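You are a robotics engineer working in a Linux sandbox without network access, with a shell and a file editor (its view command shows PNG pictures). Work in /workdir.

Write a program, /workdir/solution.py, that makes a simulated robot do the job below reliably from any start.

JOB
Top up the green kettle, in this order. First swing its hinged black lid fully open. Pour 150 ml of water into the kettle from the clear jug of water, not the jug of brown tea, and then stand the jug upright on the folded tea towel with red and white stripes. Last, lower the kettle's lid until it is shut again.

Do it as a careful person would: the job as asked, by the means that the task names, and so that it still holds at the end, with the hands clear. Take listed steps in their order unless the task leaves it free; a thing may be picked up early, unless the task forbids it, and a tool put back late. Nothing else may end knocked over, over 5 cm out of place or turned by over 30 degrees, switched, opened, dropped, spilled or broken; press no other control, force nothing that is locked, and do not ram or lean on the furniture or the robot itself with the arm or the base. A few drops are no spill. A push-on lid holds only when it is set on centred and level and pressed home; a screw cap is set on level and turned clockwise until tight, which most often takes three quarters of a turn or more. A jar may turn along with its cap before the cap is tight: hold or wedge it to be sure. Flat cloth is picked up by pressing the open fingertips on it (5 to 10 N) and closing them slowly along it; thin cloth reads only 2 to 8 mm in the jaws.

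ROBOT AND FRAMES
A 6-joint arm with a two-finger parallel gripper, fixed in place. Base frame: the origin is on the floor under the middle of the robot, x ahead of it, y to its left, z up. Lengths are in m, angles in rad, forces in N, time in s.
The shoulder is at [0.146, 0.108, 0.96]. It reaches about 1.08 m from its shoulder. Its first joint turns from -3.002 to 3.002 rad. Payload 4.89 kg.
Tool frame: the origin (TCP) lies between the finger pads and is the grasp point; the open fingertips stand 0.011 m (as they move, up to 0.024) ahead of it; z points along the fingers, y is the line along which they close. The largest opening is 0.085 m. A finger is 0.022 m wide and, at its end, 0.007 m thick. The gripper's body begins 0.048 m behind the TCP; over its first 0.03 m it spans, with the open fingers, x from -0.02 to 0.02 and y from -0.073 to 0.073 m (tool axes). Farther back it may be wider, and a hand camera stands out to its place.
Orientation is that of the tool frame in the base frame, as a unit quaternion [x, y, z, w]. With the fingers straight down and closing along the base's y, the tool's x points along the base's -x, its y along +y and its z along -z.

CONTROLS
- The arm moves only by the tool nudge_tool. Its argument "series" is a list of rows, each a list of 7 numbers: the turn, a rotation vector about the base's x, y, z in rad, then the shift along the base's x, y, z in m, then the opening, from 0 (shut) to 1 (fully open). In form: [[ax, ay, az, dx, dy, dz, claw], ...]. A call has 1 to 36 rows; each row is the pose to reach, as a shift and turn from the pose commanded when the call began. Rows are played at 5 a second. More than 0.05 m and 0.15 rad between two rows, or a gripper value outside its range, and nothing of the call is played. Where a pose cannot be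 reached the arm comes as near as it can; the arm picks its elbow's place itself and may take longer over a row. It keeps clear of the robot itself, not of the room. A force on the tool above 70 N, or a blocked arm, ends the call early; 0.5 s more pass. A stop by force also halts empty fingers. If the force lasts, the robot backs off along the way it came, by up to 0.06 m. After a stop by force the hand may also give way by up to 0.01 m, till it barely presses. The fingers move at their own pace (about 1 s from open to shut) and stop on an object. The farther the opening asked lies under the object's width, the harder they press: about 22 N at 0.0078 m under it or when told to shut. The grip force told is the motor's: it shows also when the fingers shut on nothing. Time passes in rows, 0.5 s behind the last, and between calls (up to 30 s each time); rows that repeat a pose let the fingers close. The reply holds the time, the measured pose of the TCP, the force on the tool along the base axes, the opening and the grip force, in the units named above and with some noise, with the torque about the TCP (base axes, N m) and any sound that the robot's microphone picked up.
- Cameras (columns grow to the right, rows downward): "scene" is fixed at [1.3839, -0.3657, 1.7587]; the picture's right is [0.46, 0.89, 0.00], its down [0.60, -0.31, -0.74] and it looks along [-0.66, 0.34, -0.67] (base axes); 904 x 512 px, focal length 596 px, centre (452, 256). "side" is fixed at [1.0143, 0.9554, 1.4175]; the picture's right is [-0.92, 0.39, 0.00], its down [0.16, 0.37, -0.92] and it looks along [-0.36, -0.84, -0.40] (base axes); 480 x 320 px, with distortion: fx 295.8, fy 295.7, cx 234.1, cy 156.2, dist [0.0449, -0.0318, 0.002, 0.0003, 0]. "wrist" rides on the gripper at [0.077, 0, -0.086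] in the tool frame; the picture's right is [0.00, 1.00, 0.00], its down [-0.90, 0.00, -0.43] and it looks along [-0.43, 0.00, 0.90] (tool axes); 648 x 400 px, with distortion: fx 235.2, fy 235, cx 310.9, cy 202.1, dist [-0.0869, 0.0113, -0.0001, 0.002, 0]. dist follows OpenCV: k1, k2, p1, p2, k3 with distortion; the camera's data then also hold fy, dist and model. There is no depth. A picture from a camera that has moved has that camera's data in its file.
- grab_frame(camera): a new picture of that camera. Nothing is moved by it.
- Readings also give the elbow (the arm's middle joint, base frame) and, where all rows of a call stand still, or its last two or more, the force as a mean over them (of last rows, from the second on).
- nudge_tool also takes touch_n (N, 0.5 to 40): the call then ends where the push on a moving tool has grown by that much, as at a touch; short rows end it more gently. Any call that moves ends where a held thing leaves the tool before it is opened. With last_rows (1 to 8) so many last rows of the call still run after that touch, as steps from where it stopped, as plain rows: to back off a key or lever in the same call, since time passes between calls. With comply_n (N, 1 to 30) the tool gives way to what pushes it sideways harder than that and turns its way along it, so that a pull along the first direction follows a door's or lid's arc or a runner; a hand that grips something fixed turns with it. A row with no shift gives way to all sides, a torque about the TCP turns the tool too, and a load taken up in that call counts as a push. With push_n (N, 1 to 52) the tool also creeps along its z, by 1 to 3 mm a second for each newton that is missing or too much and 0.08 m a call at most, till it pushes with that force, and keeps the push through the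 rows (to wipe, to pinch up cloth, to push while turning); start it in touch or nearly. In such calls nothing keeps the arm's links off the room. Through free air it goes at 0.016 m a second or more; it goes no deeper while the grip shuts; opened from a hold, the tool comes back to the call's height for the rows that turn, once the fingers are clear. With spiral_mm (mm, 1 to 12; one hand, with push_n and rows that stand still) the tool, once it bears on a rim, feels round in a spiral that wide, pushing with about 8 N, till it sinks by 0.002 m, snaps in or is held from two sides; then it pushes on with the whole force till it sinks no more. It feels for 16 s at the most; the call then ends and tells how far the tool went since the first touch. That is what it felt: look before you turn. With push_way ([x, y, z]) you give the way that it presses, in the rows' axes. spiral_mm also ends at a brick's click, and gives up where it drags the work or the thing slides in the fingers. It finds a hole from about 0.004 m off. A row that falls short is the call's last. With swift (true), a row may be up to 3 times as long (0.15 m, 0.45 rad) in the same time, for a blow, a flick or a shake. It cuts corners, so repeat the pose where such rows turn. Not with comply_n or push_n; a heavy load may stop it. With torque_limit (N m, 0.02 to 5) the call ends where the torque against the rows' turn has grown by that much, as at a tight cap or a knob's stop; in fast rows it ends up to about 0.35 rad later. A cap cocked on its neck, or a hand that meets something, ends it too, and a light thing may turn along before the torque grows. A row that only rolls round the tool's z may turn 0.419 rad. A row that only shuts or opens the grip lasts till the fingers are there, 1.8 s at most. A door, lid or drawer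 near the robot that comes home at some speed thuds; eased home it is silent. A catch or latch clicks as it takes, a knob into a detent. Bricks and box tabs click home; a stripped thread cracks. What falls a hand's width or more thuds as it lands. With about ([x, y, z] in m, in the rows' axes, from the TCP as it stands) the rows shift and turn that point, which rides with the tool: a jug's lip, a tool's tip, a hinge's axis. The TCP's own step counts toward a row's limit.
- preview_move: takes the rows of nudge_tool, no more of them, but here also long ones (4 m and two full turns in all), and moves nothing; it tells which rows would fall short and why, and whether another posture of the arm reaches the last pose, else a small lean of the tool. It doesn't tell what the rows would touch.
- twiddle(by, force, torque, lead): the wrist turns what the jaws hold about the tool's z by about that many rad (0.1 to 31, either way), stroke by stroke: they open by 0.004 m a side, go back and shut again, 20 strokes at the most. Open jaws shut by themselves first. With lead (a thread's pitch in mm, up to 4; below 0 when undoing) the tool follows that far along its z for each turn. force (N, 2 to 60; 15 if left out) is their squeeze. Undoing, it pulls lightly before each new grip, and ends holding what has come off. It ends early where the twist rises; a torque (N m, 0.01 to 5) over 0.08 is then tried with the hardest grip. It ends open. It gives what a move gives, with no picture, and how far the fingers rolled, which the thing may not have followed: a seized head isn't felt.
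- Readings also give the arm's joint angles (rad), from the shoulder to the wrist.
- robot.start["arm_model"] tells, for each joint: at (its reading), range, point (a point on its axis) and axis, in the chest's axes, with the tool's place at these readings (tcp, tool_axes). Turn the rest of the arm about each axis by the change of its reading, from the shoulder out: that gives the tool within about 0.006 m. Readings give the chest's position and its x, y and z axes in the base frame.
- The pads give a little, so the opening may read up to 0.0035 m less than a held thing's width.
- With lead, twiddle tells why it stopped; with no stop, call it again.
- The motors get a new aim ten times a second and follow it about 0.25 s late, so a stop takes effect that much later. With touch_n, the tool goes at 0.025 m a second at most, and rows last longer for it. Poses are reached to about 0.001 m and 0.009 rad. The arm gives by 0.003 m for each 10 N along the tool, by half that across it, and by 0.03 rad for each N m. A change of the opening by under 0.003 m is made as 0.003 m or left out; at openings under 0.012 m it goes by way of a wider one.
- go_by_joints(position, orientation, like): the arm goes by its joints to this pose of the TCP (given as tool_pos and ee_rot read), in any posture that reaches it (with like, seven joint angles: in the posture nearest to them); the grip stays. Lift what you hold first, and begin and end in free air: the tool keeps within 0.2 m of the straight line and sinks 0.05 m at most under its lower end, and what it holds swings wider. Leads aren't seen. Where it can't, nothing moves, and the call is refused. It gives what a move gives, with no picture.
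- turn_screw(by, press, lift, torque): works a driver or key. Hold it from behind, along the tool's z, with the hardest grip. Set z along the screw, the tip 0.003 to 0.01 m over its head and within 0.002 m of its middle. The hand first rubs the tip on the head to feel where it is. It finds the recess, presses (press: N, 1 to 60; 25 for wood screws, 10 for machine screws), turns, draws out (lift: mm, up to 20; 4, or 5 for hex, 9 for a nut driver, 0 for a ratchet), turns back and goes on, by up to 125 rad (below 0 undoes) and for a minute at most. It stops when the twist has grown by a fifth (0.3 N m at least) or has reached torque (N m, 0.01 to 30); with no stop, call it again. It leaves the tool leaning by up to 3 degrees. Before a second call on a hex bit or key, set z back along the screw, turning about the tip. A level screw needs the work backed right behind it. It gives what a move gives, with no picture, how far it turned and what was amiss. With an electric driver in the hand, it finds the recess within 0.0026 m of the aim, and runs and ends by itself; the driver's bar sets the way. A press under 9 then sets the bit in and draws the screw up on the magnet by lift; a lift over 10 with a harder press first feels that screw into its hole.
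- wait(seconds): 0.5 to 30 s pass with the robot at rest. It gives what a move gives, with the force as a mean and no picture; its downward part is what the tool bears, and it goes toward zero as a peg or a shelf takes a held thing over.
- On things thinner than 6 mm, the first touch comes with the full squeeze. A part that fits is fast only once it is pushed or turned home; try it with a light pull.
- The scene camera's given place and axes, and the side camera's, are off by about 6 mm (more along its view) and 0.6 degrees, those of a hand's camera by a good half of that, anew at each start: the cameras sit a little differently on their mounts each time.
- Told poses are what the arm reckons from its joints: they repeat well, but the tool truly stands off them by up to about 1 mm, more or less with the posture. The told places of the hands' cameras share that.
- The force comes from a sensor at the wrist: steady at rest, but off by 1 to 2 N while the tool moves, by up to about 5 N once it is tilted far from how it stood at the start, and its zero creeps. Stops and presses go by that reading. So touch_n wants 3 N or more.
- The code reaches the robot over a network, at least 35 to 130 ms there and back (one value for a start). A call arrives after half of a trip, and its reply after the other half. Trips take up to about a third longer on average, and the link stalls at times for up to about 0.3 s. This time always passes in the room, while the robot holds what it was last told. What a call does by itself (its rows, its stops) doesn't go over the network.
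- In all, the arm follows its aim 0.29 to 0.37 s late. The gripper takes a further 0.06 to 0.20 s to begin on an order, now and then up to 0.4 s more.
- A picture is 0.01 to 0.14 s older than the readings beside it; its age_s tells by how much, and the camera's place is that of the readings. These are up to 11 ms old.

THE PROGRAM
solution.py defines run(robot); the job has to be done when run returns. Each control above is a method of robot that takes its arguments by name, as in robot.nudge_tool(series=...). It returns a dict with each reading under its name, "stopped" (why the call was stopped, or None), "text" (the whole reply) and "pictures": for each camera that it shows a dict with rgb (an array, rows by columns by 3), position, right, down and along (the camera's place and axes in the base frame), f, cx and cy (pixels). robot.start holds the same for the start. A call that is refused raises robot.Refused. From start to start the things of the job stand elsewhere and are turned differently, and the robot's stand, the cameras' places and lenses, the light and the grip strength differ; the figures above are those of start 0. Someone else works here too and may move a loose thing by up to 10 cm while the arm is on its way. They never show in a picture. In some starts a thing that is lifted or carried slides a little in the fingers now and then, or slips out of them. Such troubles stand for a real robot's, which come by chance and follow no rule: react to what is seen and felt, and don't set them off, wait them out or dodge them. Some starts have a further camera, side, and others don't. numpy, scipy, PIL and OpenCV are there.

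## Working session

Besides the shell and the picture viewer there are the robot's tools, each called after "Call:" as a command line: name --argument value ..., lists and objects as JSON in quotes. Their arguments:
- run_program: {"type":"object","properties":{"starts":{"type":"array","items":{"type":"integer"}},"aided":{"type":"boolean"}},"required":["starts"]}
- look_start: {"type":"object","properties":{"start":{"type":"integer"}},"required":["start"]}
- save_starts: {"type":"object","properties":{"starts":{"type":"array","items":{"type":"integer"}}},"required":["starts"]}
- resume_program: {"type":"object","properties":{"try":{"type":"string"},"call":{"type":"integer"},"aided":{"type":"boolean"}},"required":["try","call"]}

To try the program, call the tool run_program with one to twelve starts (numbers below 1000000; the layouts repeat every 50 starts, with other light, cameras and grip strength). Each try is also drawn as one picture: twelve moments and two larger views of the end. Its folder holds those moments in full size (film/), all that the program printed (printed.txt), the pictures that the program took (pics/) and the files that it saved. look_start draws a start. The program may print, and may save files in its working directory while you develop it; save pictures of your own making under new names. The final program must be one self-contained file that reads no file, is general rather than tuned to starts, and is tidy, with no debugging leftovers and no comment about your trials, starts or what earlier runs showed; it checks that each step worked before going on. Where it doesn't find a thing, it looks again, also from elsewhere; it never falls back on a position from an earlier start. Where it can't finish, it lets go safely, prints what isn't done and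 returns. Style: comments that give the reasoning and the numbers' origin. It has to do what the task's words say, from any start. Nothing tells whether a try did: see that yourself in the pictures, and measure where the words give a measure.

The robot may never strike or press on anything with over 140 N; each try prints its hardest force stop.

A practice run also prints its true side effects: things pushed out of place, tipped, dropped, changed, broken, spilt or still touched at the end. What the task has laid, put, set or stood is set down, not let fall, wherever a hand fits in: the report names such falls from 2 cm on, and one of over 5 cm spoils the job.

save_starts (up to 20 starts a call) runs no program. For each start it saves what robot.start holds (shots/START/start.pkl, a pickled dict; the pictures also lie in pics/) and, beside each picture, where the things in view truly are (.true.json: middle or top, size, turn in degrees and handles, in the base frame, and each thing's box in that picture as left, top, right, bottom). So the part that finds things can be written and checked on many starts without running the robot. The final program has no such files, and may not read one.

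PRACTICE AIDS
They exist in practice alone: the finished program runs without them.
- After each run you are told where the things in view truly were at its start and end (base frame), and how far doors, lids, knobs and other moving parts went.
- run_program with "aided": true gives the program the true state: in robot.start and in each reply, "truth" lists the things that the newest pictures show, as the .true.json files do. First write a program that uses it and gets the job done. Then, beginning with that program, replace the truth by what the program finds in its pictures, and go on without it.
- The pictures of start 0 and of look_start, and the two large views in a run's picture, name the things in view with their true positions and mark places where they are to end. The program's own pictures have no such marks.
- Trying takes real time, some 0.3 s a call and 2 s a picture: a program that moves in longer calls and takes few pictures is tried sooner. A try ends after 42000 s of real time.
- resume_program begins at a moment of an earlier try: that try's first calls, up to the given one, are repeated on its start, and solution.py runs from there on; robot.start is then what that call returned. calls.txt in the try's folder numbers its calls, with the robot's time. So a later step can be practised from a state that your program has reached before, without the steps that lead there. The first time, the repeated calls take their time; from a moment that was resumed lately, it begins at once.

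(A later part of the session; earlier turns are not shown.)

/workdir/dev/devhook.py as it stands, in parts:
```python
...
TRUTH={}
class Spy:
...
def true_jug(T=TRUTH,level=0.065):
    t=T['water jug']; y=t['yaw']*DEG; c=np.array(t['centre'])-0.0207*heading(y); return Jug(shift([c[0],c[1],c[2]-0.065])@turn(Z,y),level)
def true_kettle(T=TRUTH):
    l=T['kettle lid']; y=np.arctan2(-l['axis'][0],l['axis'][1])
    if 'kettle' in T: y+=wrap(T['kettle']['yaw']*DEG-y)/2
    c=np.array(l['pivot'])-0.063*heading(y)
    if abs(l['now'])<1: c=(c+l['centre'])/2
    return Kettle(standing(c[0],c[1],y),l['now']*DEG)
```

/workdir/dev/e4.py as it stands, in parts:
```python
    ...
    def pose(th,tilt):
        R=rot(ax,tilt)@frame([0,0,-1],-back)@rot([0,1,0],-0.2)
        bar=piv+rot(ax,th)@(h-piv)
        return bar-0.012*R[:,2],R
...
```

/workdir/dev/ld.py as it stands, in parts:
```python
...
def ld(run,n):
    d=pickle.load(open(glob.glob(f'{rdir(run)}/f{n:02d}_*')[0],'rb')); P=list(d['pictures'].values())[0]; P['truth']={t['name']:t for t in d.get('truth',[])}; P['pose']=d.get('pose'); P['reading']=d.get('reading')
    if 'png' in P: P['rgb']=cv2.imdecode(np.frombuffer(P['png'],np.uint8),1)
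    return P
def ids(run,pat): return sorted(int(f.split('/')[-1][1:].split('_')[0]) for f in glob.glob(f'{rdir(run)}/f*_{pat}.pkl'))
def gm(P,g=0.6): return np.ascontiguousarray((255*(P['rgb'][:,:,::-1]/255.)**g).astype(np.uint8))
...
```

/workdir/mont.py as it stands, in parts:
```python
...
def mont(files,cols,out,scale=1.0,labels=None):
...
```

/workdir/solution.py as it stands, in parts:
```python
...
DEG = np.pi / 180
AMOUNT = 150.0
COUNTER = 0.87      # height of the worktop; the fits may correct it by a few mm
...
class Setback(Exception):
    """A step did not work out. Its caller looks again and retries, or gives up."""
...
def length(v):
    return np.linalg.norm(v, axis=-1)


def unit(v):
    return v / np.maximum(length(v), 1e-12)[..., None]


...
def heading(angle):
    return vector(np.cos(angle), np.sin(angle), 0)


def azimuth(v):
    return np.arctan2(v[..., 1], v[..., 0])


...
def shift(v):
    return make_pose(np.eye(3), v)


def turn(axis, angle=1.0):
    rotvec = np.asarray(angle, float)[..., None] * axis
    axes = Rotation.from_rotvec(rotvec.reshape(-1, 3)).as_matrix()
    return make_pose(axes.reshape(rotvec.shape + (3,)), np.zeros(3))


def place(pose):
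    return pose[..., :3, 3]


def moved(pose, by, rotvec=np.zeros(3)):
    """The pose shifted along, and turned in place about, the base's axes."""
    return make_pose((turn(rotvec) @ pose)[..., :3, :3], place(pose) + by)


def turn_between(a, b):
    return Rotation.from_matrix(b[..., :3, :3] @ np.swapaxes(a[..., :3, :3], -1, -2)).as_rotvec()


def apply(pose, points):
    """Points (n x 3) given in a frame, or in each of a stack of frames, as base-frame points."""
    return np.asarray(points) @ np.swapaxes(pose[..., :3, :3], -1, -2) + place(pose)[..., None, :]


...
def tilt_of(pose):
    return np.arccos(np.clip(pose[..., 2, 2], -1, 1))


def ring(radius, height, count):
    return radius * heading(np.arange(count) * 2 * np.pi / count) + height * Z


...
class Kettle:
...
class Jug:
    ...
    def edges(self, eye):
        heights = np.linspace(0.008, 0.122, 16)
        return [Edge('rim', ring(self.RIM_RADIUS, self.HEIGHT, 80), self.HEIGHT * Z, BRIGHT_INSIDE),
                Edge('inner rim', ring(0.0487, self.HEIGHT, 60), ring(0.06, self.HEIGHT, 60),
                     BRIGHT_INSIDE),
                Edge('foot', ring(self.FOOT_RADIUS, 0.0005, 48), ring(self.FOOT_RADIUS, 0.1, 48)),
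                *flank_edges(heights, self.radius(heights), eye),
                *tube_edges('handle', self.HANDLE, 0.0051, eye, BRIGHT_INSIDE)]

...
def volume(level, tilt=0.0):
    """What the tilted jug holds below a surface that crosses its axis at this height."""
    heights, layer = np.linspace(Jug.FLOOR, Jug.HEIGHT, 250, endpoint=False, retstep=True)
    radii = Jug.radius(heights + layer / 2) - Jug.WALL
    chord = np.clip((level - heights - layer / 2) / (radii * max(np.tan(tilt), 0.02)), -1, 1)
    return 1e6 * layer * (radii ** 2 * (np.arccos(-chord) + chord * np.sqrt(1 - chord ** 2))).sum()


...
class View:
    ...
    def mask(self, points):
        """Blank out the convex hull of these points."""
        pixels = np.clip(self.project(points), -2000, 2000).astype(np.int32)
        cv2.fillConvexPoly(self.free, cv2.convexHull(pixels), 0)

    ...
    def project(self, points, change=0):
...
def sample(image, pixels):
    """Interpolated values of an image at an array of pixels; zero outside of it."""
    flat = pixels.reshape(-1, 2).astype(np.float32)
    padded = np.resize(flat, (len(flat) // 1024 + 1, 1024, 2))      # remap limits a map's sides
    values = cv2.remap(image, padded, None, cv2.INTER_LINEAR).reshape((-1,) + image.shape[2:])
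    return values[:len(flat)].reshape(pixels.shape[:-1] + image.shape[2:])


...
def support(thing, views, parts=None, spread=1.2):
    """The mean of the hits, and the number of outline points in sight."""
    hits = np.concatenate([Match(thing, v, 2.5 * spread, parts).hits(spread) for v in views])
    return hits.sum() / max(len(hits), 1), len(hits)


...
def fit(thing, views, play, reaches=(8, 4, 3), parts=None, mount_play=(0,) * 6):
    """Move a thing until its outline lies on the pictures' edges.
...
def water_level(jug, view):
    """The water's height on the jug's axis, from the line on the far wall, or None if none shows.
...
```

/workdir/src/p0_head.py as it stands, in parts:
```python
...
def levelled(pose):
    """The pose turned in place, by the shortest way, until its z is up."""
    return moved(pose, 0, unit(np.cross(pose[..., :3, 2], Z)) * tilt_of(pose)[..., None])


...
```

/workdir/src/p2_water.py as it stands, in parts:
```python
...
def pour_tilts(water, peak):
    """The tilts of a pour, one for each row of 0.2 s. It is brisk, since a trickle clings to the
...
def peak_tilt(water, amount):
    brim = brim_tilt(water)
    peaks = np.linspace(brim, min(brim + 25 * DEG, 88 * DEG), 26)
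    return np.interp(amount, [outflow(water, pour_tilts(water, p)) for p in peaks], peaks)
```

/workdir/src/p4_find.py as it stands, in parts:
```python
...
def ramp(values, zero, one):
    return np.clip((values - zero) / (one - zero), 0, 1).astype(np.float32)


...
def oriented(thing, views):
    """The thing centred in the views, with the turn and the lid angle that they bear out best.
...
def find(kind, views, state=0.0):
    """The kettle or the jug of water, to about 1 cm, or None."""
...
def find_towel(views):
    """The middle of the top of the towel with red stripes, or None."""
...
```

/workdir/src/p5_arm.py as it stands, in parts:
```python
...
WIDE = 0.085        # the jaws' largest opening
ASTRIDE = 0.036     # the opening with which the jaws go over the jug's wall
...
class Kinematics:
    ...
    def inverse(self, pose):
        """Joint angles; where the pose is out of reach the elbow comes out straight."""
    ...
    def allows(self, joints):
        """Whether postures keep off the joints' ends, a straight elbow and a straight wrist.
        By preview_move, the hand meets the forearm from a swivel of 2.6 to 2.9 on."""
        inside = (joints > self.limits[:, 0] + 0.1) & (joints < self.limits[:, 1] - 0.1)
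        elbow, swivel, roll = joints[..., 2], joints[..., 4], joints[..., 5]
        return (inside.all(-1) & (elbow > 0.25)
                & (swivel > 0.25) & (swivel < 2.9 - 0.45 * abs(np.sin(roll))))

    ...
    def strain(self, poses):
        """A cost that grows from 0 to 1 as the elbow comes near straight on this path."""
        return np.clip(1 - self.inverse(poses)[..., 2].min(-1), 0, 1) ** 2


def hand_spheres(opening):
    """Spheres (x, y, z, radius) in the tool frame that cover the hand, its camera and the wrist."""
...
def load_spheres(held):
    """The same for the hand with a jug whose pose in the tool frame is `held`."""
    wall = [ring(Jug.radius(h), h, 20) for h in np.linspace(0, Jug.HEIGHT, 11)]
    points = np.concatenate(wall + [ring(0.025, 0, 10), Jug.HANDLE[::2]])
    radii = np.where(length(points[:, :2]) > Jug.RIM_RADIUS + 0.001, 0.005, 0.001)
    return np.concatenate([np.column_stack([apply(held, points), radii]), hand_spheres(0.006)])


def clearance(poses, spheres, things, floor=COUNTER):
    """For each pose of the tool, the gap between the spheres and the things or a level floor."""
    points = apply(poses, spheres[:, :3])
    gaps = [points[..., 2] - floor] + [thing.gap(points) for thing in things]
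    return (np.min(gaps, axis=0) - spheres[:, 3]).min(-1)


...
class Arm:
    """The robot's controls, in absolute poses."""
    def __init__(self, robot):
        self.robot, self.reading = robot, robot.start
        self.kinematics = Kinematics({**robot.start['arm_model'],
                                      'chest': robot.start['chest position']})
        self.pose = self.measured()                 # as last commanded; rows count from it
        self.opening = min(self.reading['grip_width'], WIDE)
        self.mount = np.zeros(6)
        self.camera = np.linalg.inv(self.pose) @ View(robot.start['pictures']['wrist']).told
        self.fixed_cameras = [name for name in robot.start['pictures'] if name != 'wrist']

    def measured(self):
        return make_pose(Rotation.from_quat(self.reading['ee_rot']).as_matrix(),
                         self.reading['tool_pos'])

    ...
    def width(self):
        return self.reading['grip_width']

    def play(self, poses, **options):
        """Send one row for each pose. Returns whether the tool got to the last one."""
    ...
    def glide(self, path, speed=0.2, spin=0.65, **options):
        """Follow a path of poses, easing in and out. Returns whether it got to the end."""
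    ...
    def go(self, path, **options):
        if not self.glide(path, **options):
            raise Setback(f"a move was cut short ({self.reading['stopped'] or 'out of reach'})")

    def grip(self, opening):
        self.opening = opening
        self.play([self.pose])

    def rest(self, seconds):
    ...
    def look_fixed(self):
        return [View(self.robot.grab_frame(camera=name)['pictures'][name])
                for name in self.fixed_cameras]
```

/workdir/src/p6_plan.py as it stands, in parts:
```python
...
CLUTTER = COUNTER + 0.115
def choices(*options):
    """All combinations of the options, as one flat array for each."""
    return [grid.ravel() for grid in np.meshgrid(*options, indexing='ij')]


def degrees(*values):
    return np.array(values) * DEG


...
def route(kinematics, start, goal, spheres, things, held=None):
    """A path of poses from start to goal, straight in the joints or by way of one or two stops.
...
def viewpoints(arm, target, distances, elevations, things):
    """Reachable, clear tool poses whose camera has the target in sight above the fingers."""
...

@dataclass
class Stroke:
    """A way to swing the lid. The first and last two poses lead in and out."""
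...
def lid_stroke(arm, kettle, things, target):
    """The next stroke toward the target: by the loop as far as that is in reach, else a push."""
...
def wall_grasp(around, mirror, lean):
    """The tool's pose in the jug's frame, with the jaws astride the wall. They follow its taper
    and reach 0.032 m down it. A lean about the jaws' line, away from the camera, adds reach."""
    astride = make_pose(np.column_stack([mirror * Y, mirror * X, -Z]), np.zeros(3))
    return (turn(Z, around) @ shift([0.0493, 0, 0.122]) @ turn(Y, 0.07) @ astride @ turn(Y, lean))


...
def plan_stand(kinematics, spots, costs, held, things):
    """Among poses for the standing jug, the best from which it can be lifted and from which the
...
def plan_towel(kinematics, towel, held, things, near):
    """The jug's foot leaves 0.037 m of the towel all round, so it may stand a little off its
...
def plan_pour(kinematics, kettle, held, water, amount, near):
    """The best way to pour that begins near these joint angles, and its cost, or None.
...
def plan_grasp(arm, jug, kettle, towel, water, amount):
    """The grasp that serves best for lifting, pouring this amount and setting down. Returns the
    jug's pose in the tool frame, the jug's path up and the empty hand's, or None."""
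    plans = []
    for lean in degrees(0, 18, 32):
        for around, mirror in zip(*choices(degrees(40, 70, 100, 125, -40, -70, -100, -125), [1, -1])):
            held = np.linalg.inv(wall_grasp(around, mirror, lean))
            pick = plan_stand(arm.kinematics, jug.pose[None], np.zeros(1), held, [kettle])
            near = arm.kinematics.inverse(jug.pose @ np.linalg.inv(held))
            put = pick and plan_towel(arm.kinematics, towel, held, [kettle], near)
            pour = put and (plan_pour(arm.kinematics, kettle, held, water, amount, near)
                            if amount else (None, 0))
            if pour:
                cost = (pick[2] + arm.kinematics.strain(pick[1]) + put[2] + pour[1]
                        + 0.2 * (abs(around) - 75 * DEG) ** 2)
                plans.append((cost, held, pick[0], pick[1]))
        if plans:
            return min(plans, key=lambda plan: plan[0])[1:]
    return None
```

```bash
cd /workdir && python - <<'EOF'
s=open('src/p6_plan.py').read()
s=s.replace('''@dataclass
class Stroke:''','''def laden_viewpoints(arm, target, held, sample_view, things):
    """Tool poses with the jug upright from which the camera best sees past it to the target.
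    What the jug hides is taken from a view in which it is blanked out."""
    kinematics = arm.kinematics
    radius, aside, height, yaw = choices([0.45, 0.55, 0.65], np.arange(-40, 41, 10) * DEG,
                                         [0.04, 0.12], np.arange(0, 360, 20) * DEG)
    spots = radius[:, None] * heading(azimuth(target) + aside) + (CLUTTER + height[:, None]) * Z
    poses = shift(spots) @ turn(Z, yaw) @ np.linalg.inv(held)
    poses = poses[kinematics.allows(kinematics.inverse(poses))]
    poses = poses[clearance(poses, load_spheres(held)[::3], things) > 0.06]
    around = target + np.concatenate([ring(0.09, 0, 10), ring(0.05, 0.04, 5)])
    pixels = sample_view.project(apply(sample_view.told @ np.linalg.inv(poses @ arm.camera), around))
    worth = sample(sample_view.free, pixels).mean(1) - length(place(poses @ arm.camera) - target)
    return poses[worth > worth.max() - 0.2]


@dataclass
class Stroke:''')
old=s[s.index("    plans = []\n    for lean"):]
new='''    kinematics, plans = arm.kinematics, []
    for around, mirror, lean in zip(*choices(degrees(40, 70, 100, 125, -40, -70, -100, -125),
                                             [1, -1], degrees(0, 16, 30))):
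        grasp = wall_grasp(around, mirror, lean)
        held, near = np.linalg.inv(grasp), kinematics.inverse(jug.pose @ grasp)
        pick = plan_stand(kinematics, jug.pose[None], np.zeros(1), held, [kettle])
        put = pick and plan_towel(kinematics, towel, held, [kettle], near)
        pour = put and (plan_pour(kinematics, kettle, held, water, amount, near)
                        if amount else (None, 0))
        if pour:
            cost = (pick[2] + kinematics.strain(pick[1]) + put[2] + pour[1]
                    + 0.2 * (abs(around) - 75 * DEG) ** 2 + 4 * lean)
            plans.append((cost, held, pick[0], pick[1]))
    return min(plans, key=lambda plan: plan[0])[1:] if plans else None


'''
s=s.replace(old,new)
open('src/p6_plan.py','w').write(s)
EOF
cat > src/p7_job.py <<'EOF'
# ---------------------------------------------------------------------------------------------
# The job
# ---------------------------------------------------------------------------------------------

def need(value, trouble):
    if value is None or value is False or value is np.False_:
        raise Setback(trouble)
    return value


def hide_jug(view, jug):
    view.mask(apply(jug.pose, np.concatenate([ring(Jug.FOOT_RADIUS + 0.003, -0.002, 24),
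                                              ring(Jug.RIM_RADIUS + 0.003, Jug.HEIGHT, 24)])))
    view.mask(apply(jug.pose, np.concatenate([Jug.HANDLE + [0.007, 0.007, 0.007],
                                              Jug.HANDLE + [0.007, -0.007, 0.007]])))


class Job:
    SHORTFALL = 10.0        # a smaller one is within what a further pour would miss by

    def __init__(self, robot):
        self.arm = Arm(robot)
        self.kinematics = self.arm.kinematics
        self.kettle = self.jug = self.towel = None      # as last seen standing
        self.held = None            # the jug's pose in the tool frame, while it is in the hand
        self.view = None            # the newest wrist picture
        self.calibrated = False
        self.levels = []            # readings of the water line since the last pour
        self.before = None          # what the jug held before a pour that is not yet accounted for
        self.poured = 0.0

    # Getting about

    def things(self):
        return [thing for thing in (self.kettle, self.jug if self.held is None else None) if thing]

    def travel(self, *goals):
        """Go to the first of these poses to which a clear way is found."""
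        spheres = hand_spheres(self.arm.opening) if self.held is None else load_spheres(self.held)
        for goal in goals:
            path = route(self.kinematics, self.arm.pose, goal, spheres, self.things(), self.held)
            if path is not None:
                return self.arm.go(path)
        raise Setback('no clear way was found for the arm')

    # Looking

    def look(self):
        """A wrist picture. A jug in the hand is measured in it and then blanked out."""
        self.view = view = self.arm.look()
        if self.held is not None:
            jug = self.jug_in_hand(view)
            self.held = np.linalg.inv(self.arm.pose) @ jug.pose
            if tilt_of(jug.pose) < 10 * DEG:
                self.levels += filter(None, [water_level(jug, view)])
            hide_jug(view, jug)
        return view

    def jug_in_hand(self, view):
        """The jug may have slid down in the jaws or swivelled in them since the last look."""
        need(self.grips_wall(), 'the jug has slipped out of the hand')
        for slide, swivel in itertools.product([0, 0.01], degrees(0, 9, -9, 18, -18)):
            guess = Jug(self.arm.pose @ shift(slide * Z) @ turn(Y, swivel) @ self.held)
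            jug = fit(guess, [view], [0.005] * 3 + [0.06] * 3 + [0], (14, 10, 6, 4, 3, 3))
            if support(jug, [view], ('rim', 'inner rim'))[0] > 0.6:
                return jug
        raise Setback('the jug in the hand cannot be made out')

    def grips_wall(self):
        """Flat pads on the curved wall of 0.003 m read about twice that."""
        return 0.002 < self.arm.width() < 0.0095

    def survey(self):
        """Find the things on the worktop, looking from more places for as long as one is missing."""
        views = []
        for x, y, sweep in [(0.47, 0.25, 0), (0.47, -0.12, 0), (0.4, -0.35, 0), (0.4, 0.45, 0),
                            (0.53, 0.05, 0)]:
            # From here the camera looks down by 40 degrees and the hand clears the open lid.
            camera = shift([x, y, COUNTER + 0.48]) @ turn(Z, np.pi / 2) @ turn(X, 130 * DEG)
            self.travel(camera @ np.linalg.inv(self.arm.camera))
            self.arm.grip(WIDE)
            views.append(self.look())
            if len(views) > 1 and self.locate(views[-3:] + self.arm.look_fixed()):
                return
        raise Setback('the kettle, the jug of water and the towel were not all found')

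    def locate(self, views):
        kettle = find(Kettle, views, self.kettle.state if self.kettle else 0.0)
        jug = find(Jug, views) if self.held is None else Jug(self.arm.pose @ self.held)
        for view in views if jug else []:
            hide_jug(view, jug)
        towel = find_towel(views)
        self.kettle = kettle or self.kettle
        self.jug = jug if jug and self.held is None else self.jug
        self.towel = self.towel if towel is None else towel
        return kettle and jug and towel is not None

    def views_of(self, target, distances, count):
        """Pictures of a point from sides, and with turns of the camera, that differ well."""
        poses = (viewpoints(self.arm, target, distances, degrees(45, 57), self.things())
                 if self.held is None else
                 laden_viewpoints(self.arm, target, self.held, self.view, self.things()))
        joints, sights = self.kinematics.inverse(poses), unit(place(poses @ self.arm.camera) - target)
        views, sameness = [], 0
        for _ in range(count):
            costs = sameness + abs(joints - self.arm.joints()) @ [1, 1, 1, 0.7, 0.7, 0.5]
            self.travel(*poses[np.argsort(costs)[:12]])
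            if self.held is None:
                self.arm.grip(WIDE)
            views.append(self.look())
            sameness += 6 * ramp(length(sights - unit(place(views[-1].told) - target)), 0.7, 0)
            if not self.calibrated:
                sameness += 6 * ramp(length(turn_between(self.arm.pose, poses)), 1.5, 0)
        return views

    def measure(self, thing, height, distances, play):
        """Fit a thing to close pictures. The first time, this also calibrates the wrist camera's
        mount, which is some mm off; a third picture and the worktop's height tell the two apart."""
        views = self.views_of(place(thing.pose) + height * Z, distances, 2 if self.calibrated else 3)
        mount_play = np.repeat([0.005, 0.006], 3) * (0.1 if self.calibrated else 1)
        thing = fit(oriented(thing, views), views, play, (14, 8, 4, 3), mount_play=mount_play)
        need(min(support(thing, [view])[0] for view in views) > 0.5,
             f'the {type(thing).__name__.lower()} is not where it was seen')
        self.arm.mount, self.calibrated = views[0].mount, True
        return thing, views

    def measure_kettle(self):
        self.kettle, _ = self.measure(self.kettle, 0.15 + 0.04 * np.sin(self.kettle.state),
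                                      [0.25, 0.29], [0.01, 0.01, 0.001, 0, 0, 0.08, 0.08])

    def measure_jug(self):
        """The jug may stand on the worktop or on the towel, so its height is left open."""
        self.jug, views = self.measure(self.jug, 0.09, [0.21, 0.24],
                                       [0.01, 0.01, 0.01, 0.02, 0.02, 0.08, 0])
        return views

    def confirm(self, thing):
        """Make sure that nobody has moved a thing since it was measured."""
        views, leeway = [self.look()], 0.005
        if support(thing, views)[1] < 30:
            views, leeway = self.arm.look_fixed(), 0.025    # those cameras may be 2 cm off
        for view in views:
            seen = fit(thing, [view], [leeway, leeway, 0.001, 0, 0, 0.02, 0.01], (10, 6, 4))
            if (support(seen, [view], spread=1.8)[0] > 0.5
                    and length(place(seen.pose) - place(thing.pose)) < leeway):
                return
        raise Setback(f'the {type(thing).__name__.lower()} is not where it was measured')

    # The lid

    def swing_lid(self, target):
        for _ in range(4):
            self.measure_kettle()
            to_go = (target - self.kettle.state) * (1 if target else -1)
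            if to_go < 1.5 * DEG:
                return
            # Two degrees past the end make up for the play of the bar in the jaws.
            aim = target + (2 if target else -2) * DEG
            self.make_stroke(need(lid_stroke(self.arm, self.kettle, [self.jug], aim),
                                  'the lid is out of reach'))
        raise Setback('the lid does not stay where it is put')

    def make_stroke(self, stroke):
        arm = self.arm
        arm.grip(stroke.opening)
        self.travel(stroke.poses[0])
        self.confirm(self.kettle)
        finished = False
        try:
            arm.go(stroke.poses[1:2], speed=0.025, touch_n=5)
            self.confirm(self.kettle)
            if stroke.opening:
                arm.grip(0)
                need(0.005 < arm.width() < 0.012, "the jaws missed the lid's bar of 0.008 m")
            finished = arm.glide(stroke.poses[2:-2], speed=0.022, spin=0.25, touch_n=15)
            self.kettle = replace(self.kettle, state=np.clip(stroke.angles[-1], 0, Kettle.OPEN))
        finally:
            arm.grip(stroke.opening)
            arm.glide(stroke.poses[-2:] if finished else [arm.pose @ shift(-0.045 * Z)], speed=0.06)

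    def open_lid(self):
        self.swing_lid(Kettle.OPEN)

    def shut_lid(self):
        self.swing_lid(0.0)

    # The jug

    def take_jug(self, amount):
        arm = self.arm
        views = self.measure_jug()
        # Only water is greener than the dry wall, so this also tells it from tea.
        levels = [level for view in views if (level := water_level(self.jug, view))]
        need(bool(levels), 'no water shows in the jug')
        held, lift, leave = need(plan_grasp(arm, self.jug, self.kettle, self.towel,
                                            volume(np.median(levels + self.levels)), amount),
                                 'the jug cannot be taken in a way that serves')
        arm.grip(ASTRIDE)
        self.travel(leave[-1])
        self.confirm(self.jug)
        try:
            arm.go(leave[::-1], speed=0.025, touch_n=5)
            self.confirm(self.jug)
            arm.grip(0)
            need(self.grips_wall(), "the jaws missed the jug's wall")
        except Setback:
            arm.grip(ASTRIDE)
            arm.glide(leave[-1:], speed=0.06)
            raise
        self.held = held
        arm.go(lift[1:2], speed=0.03)
        self.look()
        arm.go(lift[2:], speed=0.1)

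    def set_down(self, plan):
        """Lower the jug until something bears it, and let go."""
        arm, (lift, leave, _) = self.arm, need(plan, 'the jug cannot be set down there')
        spot = lift[0] @ self.held
        self.travel(lift[-1])
        try:
            arm.go(lift[:1:-1], speed=0.08)
            self.look()
            grasp = spot @ np.linalg.inv(self.held)
            arm.go([moved(grasp, 0.02 * Z)], speed=0.05)
            arm.glide([moved(grasp, -0.009 * Z)], speed=0.01, touch_n=4)
            need(self.grips_wall(), 'the jug has slipped out of the hand')
            need(bool(arm.reading['stopped']), 'nothing bears the jug where it is to stand')
        except Setback:
            if self.grips_wall():
                arm.glide(lift[2:], speed=0.08)
            raise
        self.jug, self.held = Jug(levelled(arm.pose @ self.held)), None
        arm.grip(ASTRIDE)
        arm.go(moved(arm.pose, place(leave) - place(leave[0])), speed=0.05)

    def gauge(self):
        """What the jug holds, by the readings since the last pour, two of which have to agree."""
        amounts = np.array([volume(level) for level in self.levels])
        agree = abs(amounts - amounts[:, None]) < 8
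        need(agree.sum(1).max(initial=0) > 1, 'the water line cannot be read')
        return amounts[agree[agree.sum(1).argmax()]].mean()

    def pour(self):
        for _ in range(4):
            if self.before is not None:
                if self.held is None:
                    self.take_jug(0)
                self.spot_towel()
                self.poured += self.before - self.gauge()
                self.before = None
                print(f'{self.poured:.0f} ml poured')
            if self.poured > AMOUNT - self.SHORTFALL:
                return
            if self.held is None:
                self.take_jug(AMOUNT - self.poured)
            self.pour_once(AMOUNT - self.poured)
        raise Setback('too little water has run out')

    def pour_once(self, amount):
        arm = self.arm
        self.measure_kettle()
        water = self.gauge()
        pour = plan_pour(self.kinematics, self.kettle, self.held, water, amount, arm.joints())
        if pour is None:
            self.put_back()
            raise Setback('the kettle cannot be poured into with this grasp')
        approach = pour.approach(self.kettle)
        self.travel(approach[0])
        self.confirm(self.kettle)
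        arm.go(approach, speed=0.12, spin=0.4)
        try:
            self.confirm(self.kettle)
            # The jug's weight now turns it the other way in the jaws, as that look has measured.
            self.tip(replace(pour, held=self.held), water, amount)
        finally:
            arm.glide(approach[::-1], speed=0.12, spin=0.4)
        self.look()

    def tip(self, pour, water, amount):
        self.before, self.levels = water, []
        tilts = pour_tilts(water, peak_tilt(water, amount))
        need(self.arm.play(pour.poses(self.kettle, tilts)), 'the pour was cut short')

    def spot_towel(self):
        views = self.views_of(self.towel, [0.3], 2)
        self.towel = need(find_towel(views), 'the towel is not where it was seen')

    def put_back(self):
        """Stand the jug where it was taken from."""
        spots = levelled(self.jug.pose) @ turn(Z, degrees(0, 15, -15, 30, -30))
        self.set_down(plan_stand(self.kinematics, spots, np.arange(5.0), self.held, self.things()))

    def stand_jug(self):
        for _ in range(3):
            if self.held is not None:
                self.set_down(plan_towel(self.kinematics, self.towel, self.held, self.things(),
                                         self.arm.joints()))
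            views = self.measure_jug()
            for view in views:
                hide_jug(view, self.jug)
            self.towel = need(find_towel(views), 'the towel is not where it was seen')
            off = length((place(self.jug.pose) - self.towel)[:2])
            if off < TOWEL_SIDE / 2 - Jug.FOOT_RADIUS and tilt_of(self.jug.pose) < 5 * DEG:
                return
            self.take_jug(0)
        raise Setback('the jug does not stand on the towel')

    # Setbacks

    def take_stock(self):
        """Find out anew what the hand holds and where the things are."""
        if self.held is not None and not self.grips_wall():
            self.held = None
            self.arm.glide([moved(self.arm.pose, 0.04 * Z)], speed=0.06)
        if self.held is None:
            self.survey()
        else:
            self.locate([self.look()] + self.arm.look_fixed())

    def attempt(self, step, tries=5):
        for count in range(tries):
            try:
                if count or self.kettle is None:
                    self.take_stock()
                step()
                return True
            except (Setback, self.arm.robot.Refused) as trouble:
                print(f'setback: {trouble}')
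        return False

    def withdraw(self):
        if self.held is not None:
            self.put_back()
        self.travel(self.arm.home)


def run(robot):
    job = Job(robot)
    steps = [(job.open_lid, "opening the kettle's lid"), (job.pour, 'pouring 150 ml'),
             (job.stand_jug, 'standing the jug on the towel'), (job.shut_lid, 'shutting the lid')]
    while steps and job.attempt(steps[0][0]):
        print(f'done: {steps.pop(0)[1]}')
    if not job.attempt(job.withdraw):
        steps.append((job.withdraw, 'getting the hand clear'))
    if steps:
        print('not done: ' + ', '.join(name for _, name in steps))
EOF
python - <<'EOF'
s=open('/workdir/src/p5_arm.py').read()
s=s.replace('''        self.pose = self.measured()                 # as last commanded; rows count from it
''','''        self.home = self.measured()
        self.pose = self.home                       # as last commanded; rows count from it
''')
s=s.replace('''        self.opening = opening
        self.play([self.pose])
''','''        if abs(opening - self.opening) > 0.001:
            self.opening = opening
            self.play([self.pose])
''')
open('/workdir/src/p5_arm.py','w').write(s)
EOF
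cat > dev/trace.py <<'EOF'
# ---- development only: tracing
import time as _t
np.set_printoptions(precision=2,suppress=True,linewidth=200)
def _diff(a,b): return f"d={(place(a.pose)-place(b.pose))*1000} r={turn_between(b.pose,a.pose)/DEG}"
def _true(th):
    try: t=true_kettle() if isinstance(th,Kettle) else true_jug()
    except KeyError: return f'at {place(th.pose)*1000} yaw {azimuth(th.pose[:3,0])/DEG:.1f} tilt {tilt_of(th.pose)/DEG:.1f}'+(f' lid {th.state/DEG:.1f}' if isinstance(th,Kettle) else '')
    return _diff(th,t)+(f' lid {th.state/DEG:.1f}/{t.state/DEG:.1f}' if isinstance(th,Kettle) else '')
def _wrap(cls,name,after):
    f=getattr(cls,name)
    def g(s,*a,**k):
        r=f(s,*a,**k); after(s,r,*a,**k); return r
    setattr(cls,name,g)
def _T(j): return f"[{j.arm.reading['time']:.0f}s f{j.arm.robot.n}]"
_wrap(Job,'locate',lambda j,r,v: print(_T(j),'locate',bool(r),j.kettle and _true(j.kettle),'|',j.jug and _true(j.jug),'| towel',None if j.towel is None else j.towel*1000))
_wrap(Job,'measure',lambda j,r,*a: print(_T(j),'measure',type(r[0]).__name__,_true(r[0]),'sup',[f'{support(r[0],[v])[0]:.2f}/{support(r[0],[v])[1]}' for v in r[1]],'mount',j.arm.mount*1000,*([[volume(water_level(r[0],v) or 0).round() for v in r[1]]] if isinstance(r[0],Jug) else [])))
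def _conf(j,th):
    try: _confirm(j,th)
    finally:
        v=j.view
        if support(th,[v])[1]>3:
            s=fit(th,[v],[.005,.005,.001,0,0,.02,.01],(10,6,4)); print(_T(j),'confirm',type(th).__name__,'%.2f/%d'%support(s,[v],spread=1.8),_diff(s,th))
_confirm=Job.confirm; Job.confirm=_conf
def _inhand(j,r,v):
    h=np.linalg.inv(j.arm.pose)@r.pose; l=water_level(r,v)
    print(_T(j),'inhand sup %.2f'%support(r,[v],('rim','inner rim'))[0],'tcp in jug',place(np.linalg.inv(h))*1000,'chg',turn_between(j.held,h)/DEG,f'tilt {tilt_of(r.pose)/DEG:.1f}/{TRUTH.get("water jug",{}).get("tilt")} w {j.arm.width()*1000:.1f} ml {volume(l) if l else 0:.1f}')
_wrap(Job,'jug_in_hand',_inhand)
_wrap(Job,'spot_towel',lambda j,r: print(_T(j),'towel',j.towel*1000))
_wrap(Arm,'grip',lambda a,r,o: o==0 and print('  shut',a.width(),a.reading['finger_force'],a.reading['contact_force']))
_wrap(Arm,'glide',lambda a,r,p,**k: ('touch_n' in k or not r) and print('  glide',k,r,a.reading['stopped'],a.reading['contact_force'],'left',(place(p[-1])-place(a.measured()))*1000))
def _fn(name,after):
    f=globals()[name]
    def g(*a):
        t=_t.time(); r=f(*a); print('  '+name,f'{_t.time()-t:.1f}s',None if r is None else after(r)); return r
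    globals()[name]=g
_fn('lid_stroke',lambda s:f"{'hold' if s.opening else 'push'} {s.angles[0]/DEG:.0f}>{s.angles[-1]/DEG:.0f} el {np.arcsin(np.clip(-s.poses[[2,-3],2,2],-1,1))/DEG}")
_fn('plan_grasp',lambda g:f"around {azimuth(place(np.linalg.inv(g[0])))/DEG:.0f} lean {np.arccos(-g[0][2,2])/DEG:.0f}")
_pp=plan_pour
def _tip(j,p,w,a):
    print(_T(j),f'TIP water {w:.1f} amount {a:.1f} brim {p.brim/DEG:.1f} peak {peak_tilt(w,a)/DEG:.2f} bearing {p.bearing/DEG} beyond {p.beyond*1000} beside {p.beside*1000} short {p.short*1000}')
    if DRY: j.before,j.levels=w+a,[]
    else: _realtip(j,p,w,a)
_realtip=Job.tip; Job.tip=_tip
_run=run
def run(robot):
    t=_t.time(); r=Spy(robot); _run(r); print('END sim',r.last['time'],'real',round(_t.time()-t))
EOF
sed -i 's/pour = plan_pour(self.kinematics, self.kettle, self.held, water, amount, arm.joints())/plan = plan_pour(self.kinematics, self.kettle, self.held, water, amount, arm.joints())/; s/        if pour is None:/        if plan is None:/; s/        approach = pour.approach(self.kettle)/        pour, _ = plan\n        approach = pour.approach(self.kettle)/' src/p7_job.py
cat > mk.sh <<'EOF'
#!/bin/bash
# mk.sh dry|wet|final [extra dev files]
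cd /workdir; m=$1; shift
if [ $m = final ]; then cat src/p*.py > solution.py; else
(cat src/p*.py dev/devhook.py dev/trace.py; [ $m = dry ] && echo DRY=True || echo DRY=False; for f in "$@"; do cat $f; done) > solution.py; fi
python -c "import ast,sys; ast.parse(open('/workdir/solution.py').read())" && python -c "import sys; sys.path.insert(0,'/workdir'); import solution" && wc -l solution.py
EOF
chmod +x mk.sh; ./mk.sh dry; python --version
```

```text
1569 solution.py
Python 3.13.15
```

Call:
run_program --starts '[6]' --aided true

```text
start 6: the program ran to its end; ended at 221 s after 126 calls; force stops 0; side effects: none; picture: runs/014_start6/film.png
truly, at the start (base frame, m): kettle lid middle [0.739, -0.26, 1.071], turned to -0.0 degrees (shut 0.0, open 95.0); water jug middle [0.726, 0.052, 0.935], turned -97.0 degrees; kettle middle [0.737, -0.287, 0.967], turned -94.0 degrees; folded tea towel middle [0.778, 0.439, 0.878], turned -114.0 degrees
truly, at the end (base frame, m): kettle lid middle [0.734, -0.331, 1.133], turned to 95.0 degrees (shut 0.0, open 95.0); water jug middle [0.725, 0.053, 0.935], turned -97.0 degrees; kettle middle [0.737, -0.288, 0.967], turned -94.0 degrees; folded tea towel middle [0.778, 0.439, 0.878], turned -114.0 degrees
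truly, parts that move: kettle lid turns from 0 (shut) to 95 (open) degrees: -0 at the start, -0 to 95 on the way, 95 at the end; kettle hundred degree key slides from 0 (shut) to 3 (open) mm: -0 at the start, -0 to -0 on the way, -0 at the end; kettle eighty five degree key slides from 0 (shut) to 3 (open) mm: -0 at the start, -0 to -0 on the way, -0 at the end; kettle forty five degree key slides from 0 (shut) to 3 (open) mm: -0 at the start, -0 to -0 on the way, -0 at the end
44.54 125.03] chg [-0.43 -0.07  4.91] tilt 0.8/1 w 6.0 ml 325.4
[105s f18] measure Kettle d=[ 0.44 -1.29 -0.13] r=[ 0.    0.   -0.92] lid 91.6/95.0 sup ['0.79/204', '0.72/320'] mount [ 1.9   2.64 -6.57 -7.02  0.09  0.12]
[115s f19] inhand sup 0.92 tcp in jug [ 21.24 -44.21 126.01] chg [-0.3   0.68  3.77] tilt 0.5/0 w 5.2 ml 328.9
TEXT 120.8 ["stopped in row 14: the force on the tool changed by as much as was asked; the commanded pose now lies on the row's line, as far along as the tool got"]
  glide {'speed': 0.01, 'touch_n': 4} False stopped in row 14: the force on the tool changed by as much as was asked; the commanded pose now lies on the row's line, as far along as the tool got [-0.1, -0.7, -2.0] left [-0.44 -0.06 -9.63]
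setback: the kettle cannot be poured into with this grasp
[136s f23] locate True d=[ 1.01 -2.35 -0.  ] r=[ 0.    0.   -1.71] lid 0.0/95.0 | d=[ 0.76 -0.43 -0.  ] r=[0. 0. 1.] | towel [777.33 432.67 887.  ]
[147s f25] measure Jug d=[ 0.17 -0.45  0.05] r=[-0.22  0.03  0.43] sup ['0.92/246', '0.94/222'] mount [ 2.5   2.69 -6.28 -7.06  0.3   0.14] [np.float64(336.0), np.float64(333.0)]
  plan_grasp 3.5s None
setback: the jug cannot be taken in a way that serves
[159s f29] locate True d=[ 1.11 -1.7   0.  ] r=[ 0.    0.   -1.71] lid 0.0/95.0 | d=[ 0.86  0.23 -0.  ] r=[0. 0. 1.] | towel [777.33 435.33 887.  ]
[169s f31] measure Jug d=[ 0.29 -0.13  0.26] r=[-0.2   0.03  0.43] sup ['0.91/246', '0.94/219'] mount [ 2.79  2.72 -6.12 -7.07  0.4   0.16] [np.float64(338.0), np.float64(332.0)]
  plan_grasp 3.5s None
setback: the jug cannot be taken in a way that serves
[181s f35] locate True d=[ 1.25 -1.37 -0.  ] r=[ 0.    0.   -1.71] lid 0.0/95.0 | d=[ 0.97  0.42 -0.  ] r=[0. 0. 1.] | towel [778. 436. 887.]
[191s f37] measure Jug d=[ 0.57 -0.01  0.07] r=[-0.21  0.    0.41] sup ['0.92/246', '0.94/221'] mount [ 2.9   2.76 -6.   -7.09  0.44  0.16] [np.float64(336.0), np.float64(331.0)]
  plan_grasp 3.5s None
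setback: the jug cannot be taken in a way that serves
[203s f41] locate True d=[ 1.14 -1.24  0.  ] r=[ 0.    0.   -1.71] lid 0.0/95.0 | d=[ 0.81  0.49 -0.  ] r=[0. 0. 1.] | towel [777.33 435.33 887.  ]
[214s f43] measure Jug d=[ 0.44 -0.31  0.29] r=[-0.19 -0.02  0.42] sup ['0.92/246', '0.95/221'] mount [ 2.68  2.72 -6.14 -7.07  0.37  0.16] [np.float64(334.0), np.float64(331.0)]
  plan_grasp 3.5s None
setback: the jug cannot be taken in a way that serves
not done: pouring 150 ml, standing the jug on the towel, shutting the lid
END sim 221.4 real 501
```

```bash
cd /workdir && head -c 3800 runs/014_start6/printed.txt; ls runs/014_start6 | head -30; cd dev; python -c "
from tv import *
n=[i for i in ids(14,'wrist*') if i<21]
mont([gm(ld(14,i),0.7) for i in n],4,'/workdir/v/a.png',0.65,labels=n)"
```

```text
[9s f4] locate True d=[-3.5   1.26  0.  ] r=[0. 0. 2.] lid 0.0/-0.0 | d=[-4.28 -2.27  0.  ] r=[0. 0. 1.] | towel [773. 427. 887.]
[25s f7] measure Kettle d=[-0.49 -1.22  0.42] r=[ 0.    0.   -0.56] lid 0.3/-0.0 sup ['0.80/285', '0.77/238', '0.77/282'] mount [ 2.59  2.97 -6.18 -6.7   0.19  0.1 ]
  lid_stroke 0.0s hold 0>97 el [62.   37.03]
[32s f8] confirm Kettle 0.65/197 d=[-0.05  0.01  0.03] r=[0.   0.   0.51]
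  glide {'speed': 0.025, 'touch_n': 5} True None [-0.3, 1.3, 0.2] left [ 0.27 -0.43 -0.42]
[36s f9] confirm Kettle 0.65/174 d=[-0.24 -0.18 -0.38] r=[0.   0.   0.45]
  shut 0.0081 27.0 [0.7, 0.3, 0.6]
  glide {'speed': 0.022, 'spin': 0.25, 'touch_n': 15} True None [1.5, -1.0, 2.3] left [-0.15 -0.66 -0.78]
[60s f11] measure Kettle d=[ 0.04 -1.3  -0.39] r=[ 0.    0.   -0.16] lid 94.5/95.0 sup ['0.73/271', '0.82/223'] mount [ 2.69  3.17 -6.35 -6.95  0.22  0.11]
done: opening the kettle's lid
[68s f13] measure Jug d=[-0.53  0.2   0.76] r=[-0.05  0.12  0.15] sup ['0.89/208', '0.87/246'] mount [ 2.62  2.99 -6.53 -6.87  0.22  0.12] [np.float64(327.0), np.float64(331.0)]
  plan_grasp 3.4s around -70 lean 4
[82s f14] confirm Jug 0.89/219 d=[-0.26  0.03  0.24] r=[ 0.   -0.    0.01]
  glide {'speed': 0.025, 'touch_n': 5} True None [0.4, -0.5, 0.7] left [-0.16 -0.16  0.07]
[86s f15] confirm Jug 0.89/202 d=[-0.    0.02  0.13] r=[ 0.   -0.    0.01]
  shut 0.0065 26.9 [1.3, -0.3, 1.4]
[91s f16] inhand sup 0.91 tcp in jug [ 16.66 -45.52 122.02] chg [-0.59 -0.    0.44] tilt 0.7/1 w 6.5 ml 327.8
[101s f17] inhand sup 0.79 tcp in jug [ 16.   -45.04 122.09] chg [ 0.39 -0.37  0.05] tilt 0.5/0 w 6.5 ml 325.9
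[105s f18] inhand sup 0.82 tcp in jug [ 19.51 -44.54 125.03] chg [-0.43 -0.07  4.91] tilt 0.8/1 w 6.0 ml 325.4
[105s f18] measure Kettle d=[ 0.44 -1.29 -0.13] r=[ 0.    0.   -0.92] lid 91.6/95.0 sup ['0.79/204', '0.72/320'] mount [ 1.9   2.64 -6.57 -7.02  0.09  0.12]
[115s f19] inhand sup 0.92 tcp in jug [ 21.24 -44.21 126.01] chg [-0.3   0.68  3.77] tilt 0.5/0 w 5.2 ml 328.9
TEXT 120.8 ["stopped in row 14: the force on the tool changed by as much as was asked; the commanded pose now lies on the row's line, as far along as the tool got"]
  glide {'speed': 0.01, 'touch_n': 4} False stopped in row 14: the force on the tool changed by as much as was asked; the commanded pose now lies on the row's line, as far along as the tool got [-0.1, -0.7, -2.0] left [-0.44 -0.06 -9.63]
setback: the kettle cannot be poured into with this grasp
[136s f23] locate True d=[ 1.01 -2.35 -0.  ] r=[ 0.    0.   -1.71] lid 0.0/95.0 | d=[ 0.76 -0.43 -0.  ] r=[0. 0. 1.] | towel [777.33 432.67 887.  ]
[147s f25] measure Jug d=[ 0.17 -0.45  0.05] r=[-0.22  0.03  0.43] sup ['0.92/246', '0.94/222'] mount [ 2.5   2.69 -6.28 -7.06  0.3   0.14] [np.float64(336.0), np.float64(333.0)]
  plan_grasp 3.5s None
setback: the jug cannot be taken in a way that serves
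[159s f29] locate True d=[ 1.11 -1.7   0.  ] r=[ 0.    0.   -1.71] lid 0.0/95.0 | d=[ 0.86  0.23 -0.  ] r=[0. 0. 1.] | towel [777.33 435.33 887.  ]
[169s f31] measure Jug d=[ 0.29 -0.13  0.26] r=[-0.2   0.03  0.43] sup ['0.91/246', '0.94/219'] mount [ 2.79  2.72 -6.12 -7.07  0.4   0.16] [np.float64(338.0), np.float64(332.0)]
  plan_grasp 3.5s None
setback: the jug cannot be taken in a way that serves
[181s f35] locate True d=[ 1.25 -1.37 -0.  ] r=[ 0.    0.   -1.71] lid 0.0/95.0 | d=[ 0.97  0.42 -0.  ] r=[0. 0. 1.] | towel [778. 436. 887.]
[191s f37] measure Jug d=[ 0.57 -0.01  0.07] r=[-0.21  0.    0.41] sup ['0.92/246', '0.94/221'] mount [ 2.9   2.76 -6.   -7.09  0.44  0.16] [np.float64(336.0), np.float64(331.0)]
  plan_grasp 3.5s None
setback: the jug cannot be taken in a way that serves
[203s f41] locate True d=[ 1.14 -1.24  0.  ] r=[ 0.    0.   -1.71] lid 0.0/95.0 | d=[ 0.81  0.49 -0.  ] r=[0. 0. 1.] | towel [777.33 4calls.txt
f01_wrist_survey.pkl
f02_wrist_survey.pkl
f03_scene_survey.pkl
f04_side_survey.pkl
f05_wrist_views_of.pkl
f06_wrist_views_of.pkl
f07_wrist_views_of.pkl
f08_wrist_confirm.pkl
f09_wrist_confirm.pkl
f10_wrist_views_of.pkl
f11_wrist_views_of.pkl
f12_wrist_views_of.pkl
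f13_wrist_views_of.pkl
f14_wrist_confirm.pkl
f15_wrist_confirm.pkl
f16_wrist_take_jug.pkl
f17_wrist_views_of.pkl
f18_wrist_views_of.pkl
f19_wrist_set_down.pkl
f20_wrist_survey.pkl
f21_wrist_survey.pkl
f22_scene_survey.pkl
f23_side_survey.pkl
f24_wrist_views_of.pkl
f25_wrist_views_of.pkl
f26_wrist_survey.pkl
f27_wrist_survey.pkl
f28_scene_survey.pkl
f29_side_survey.pkl
```

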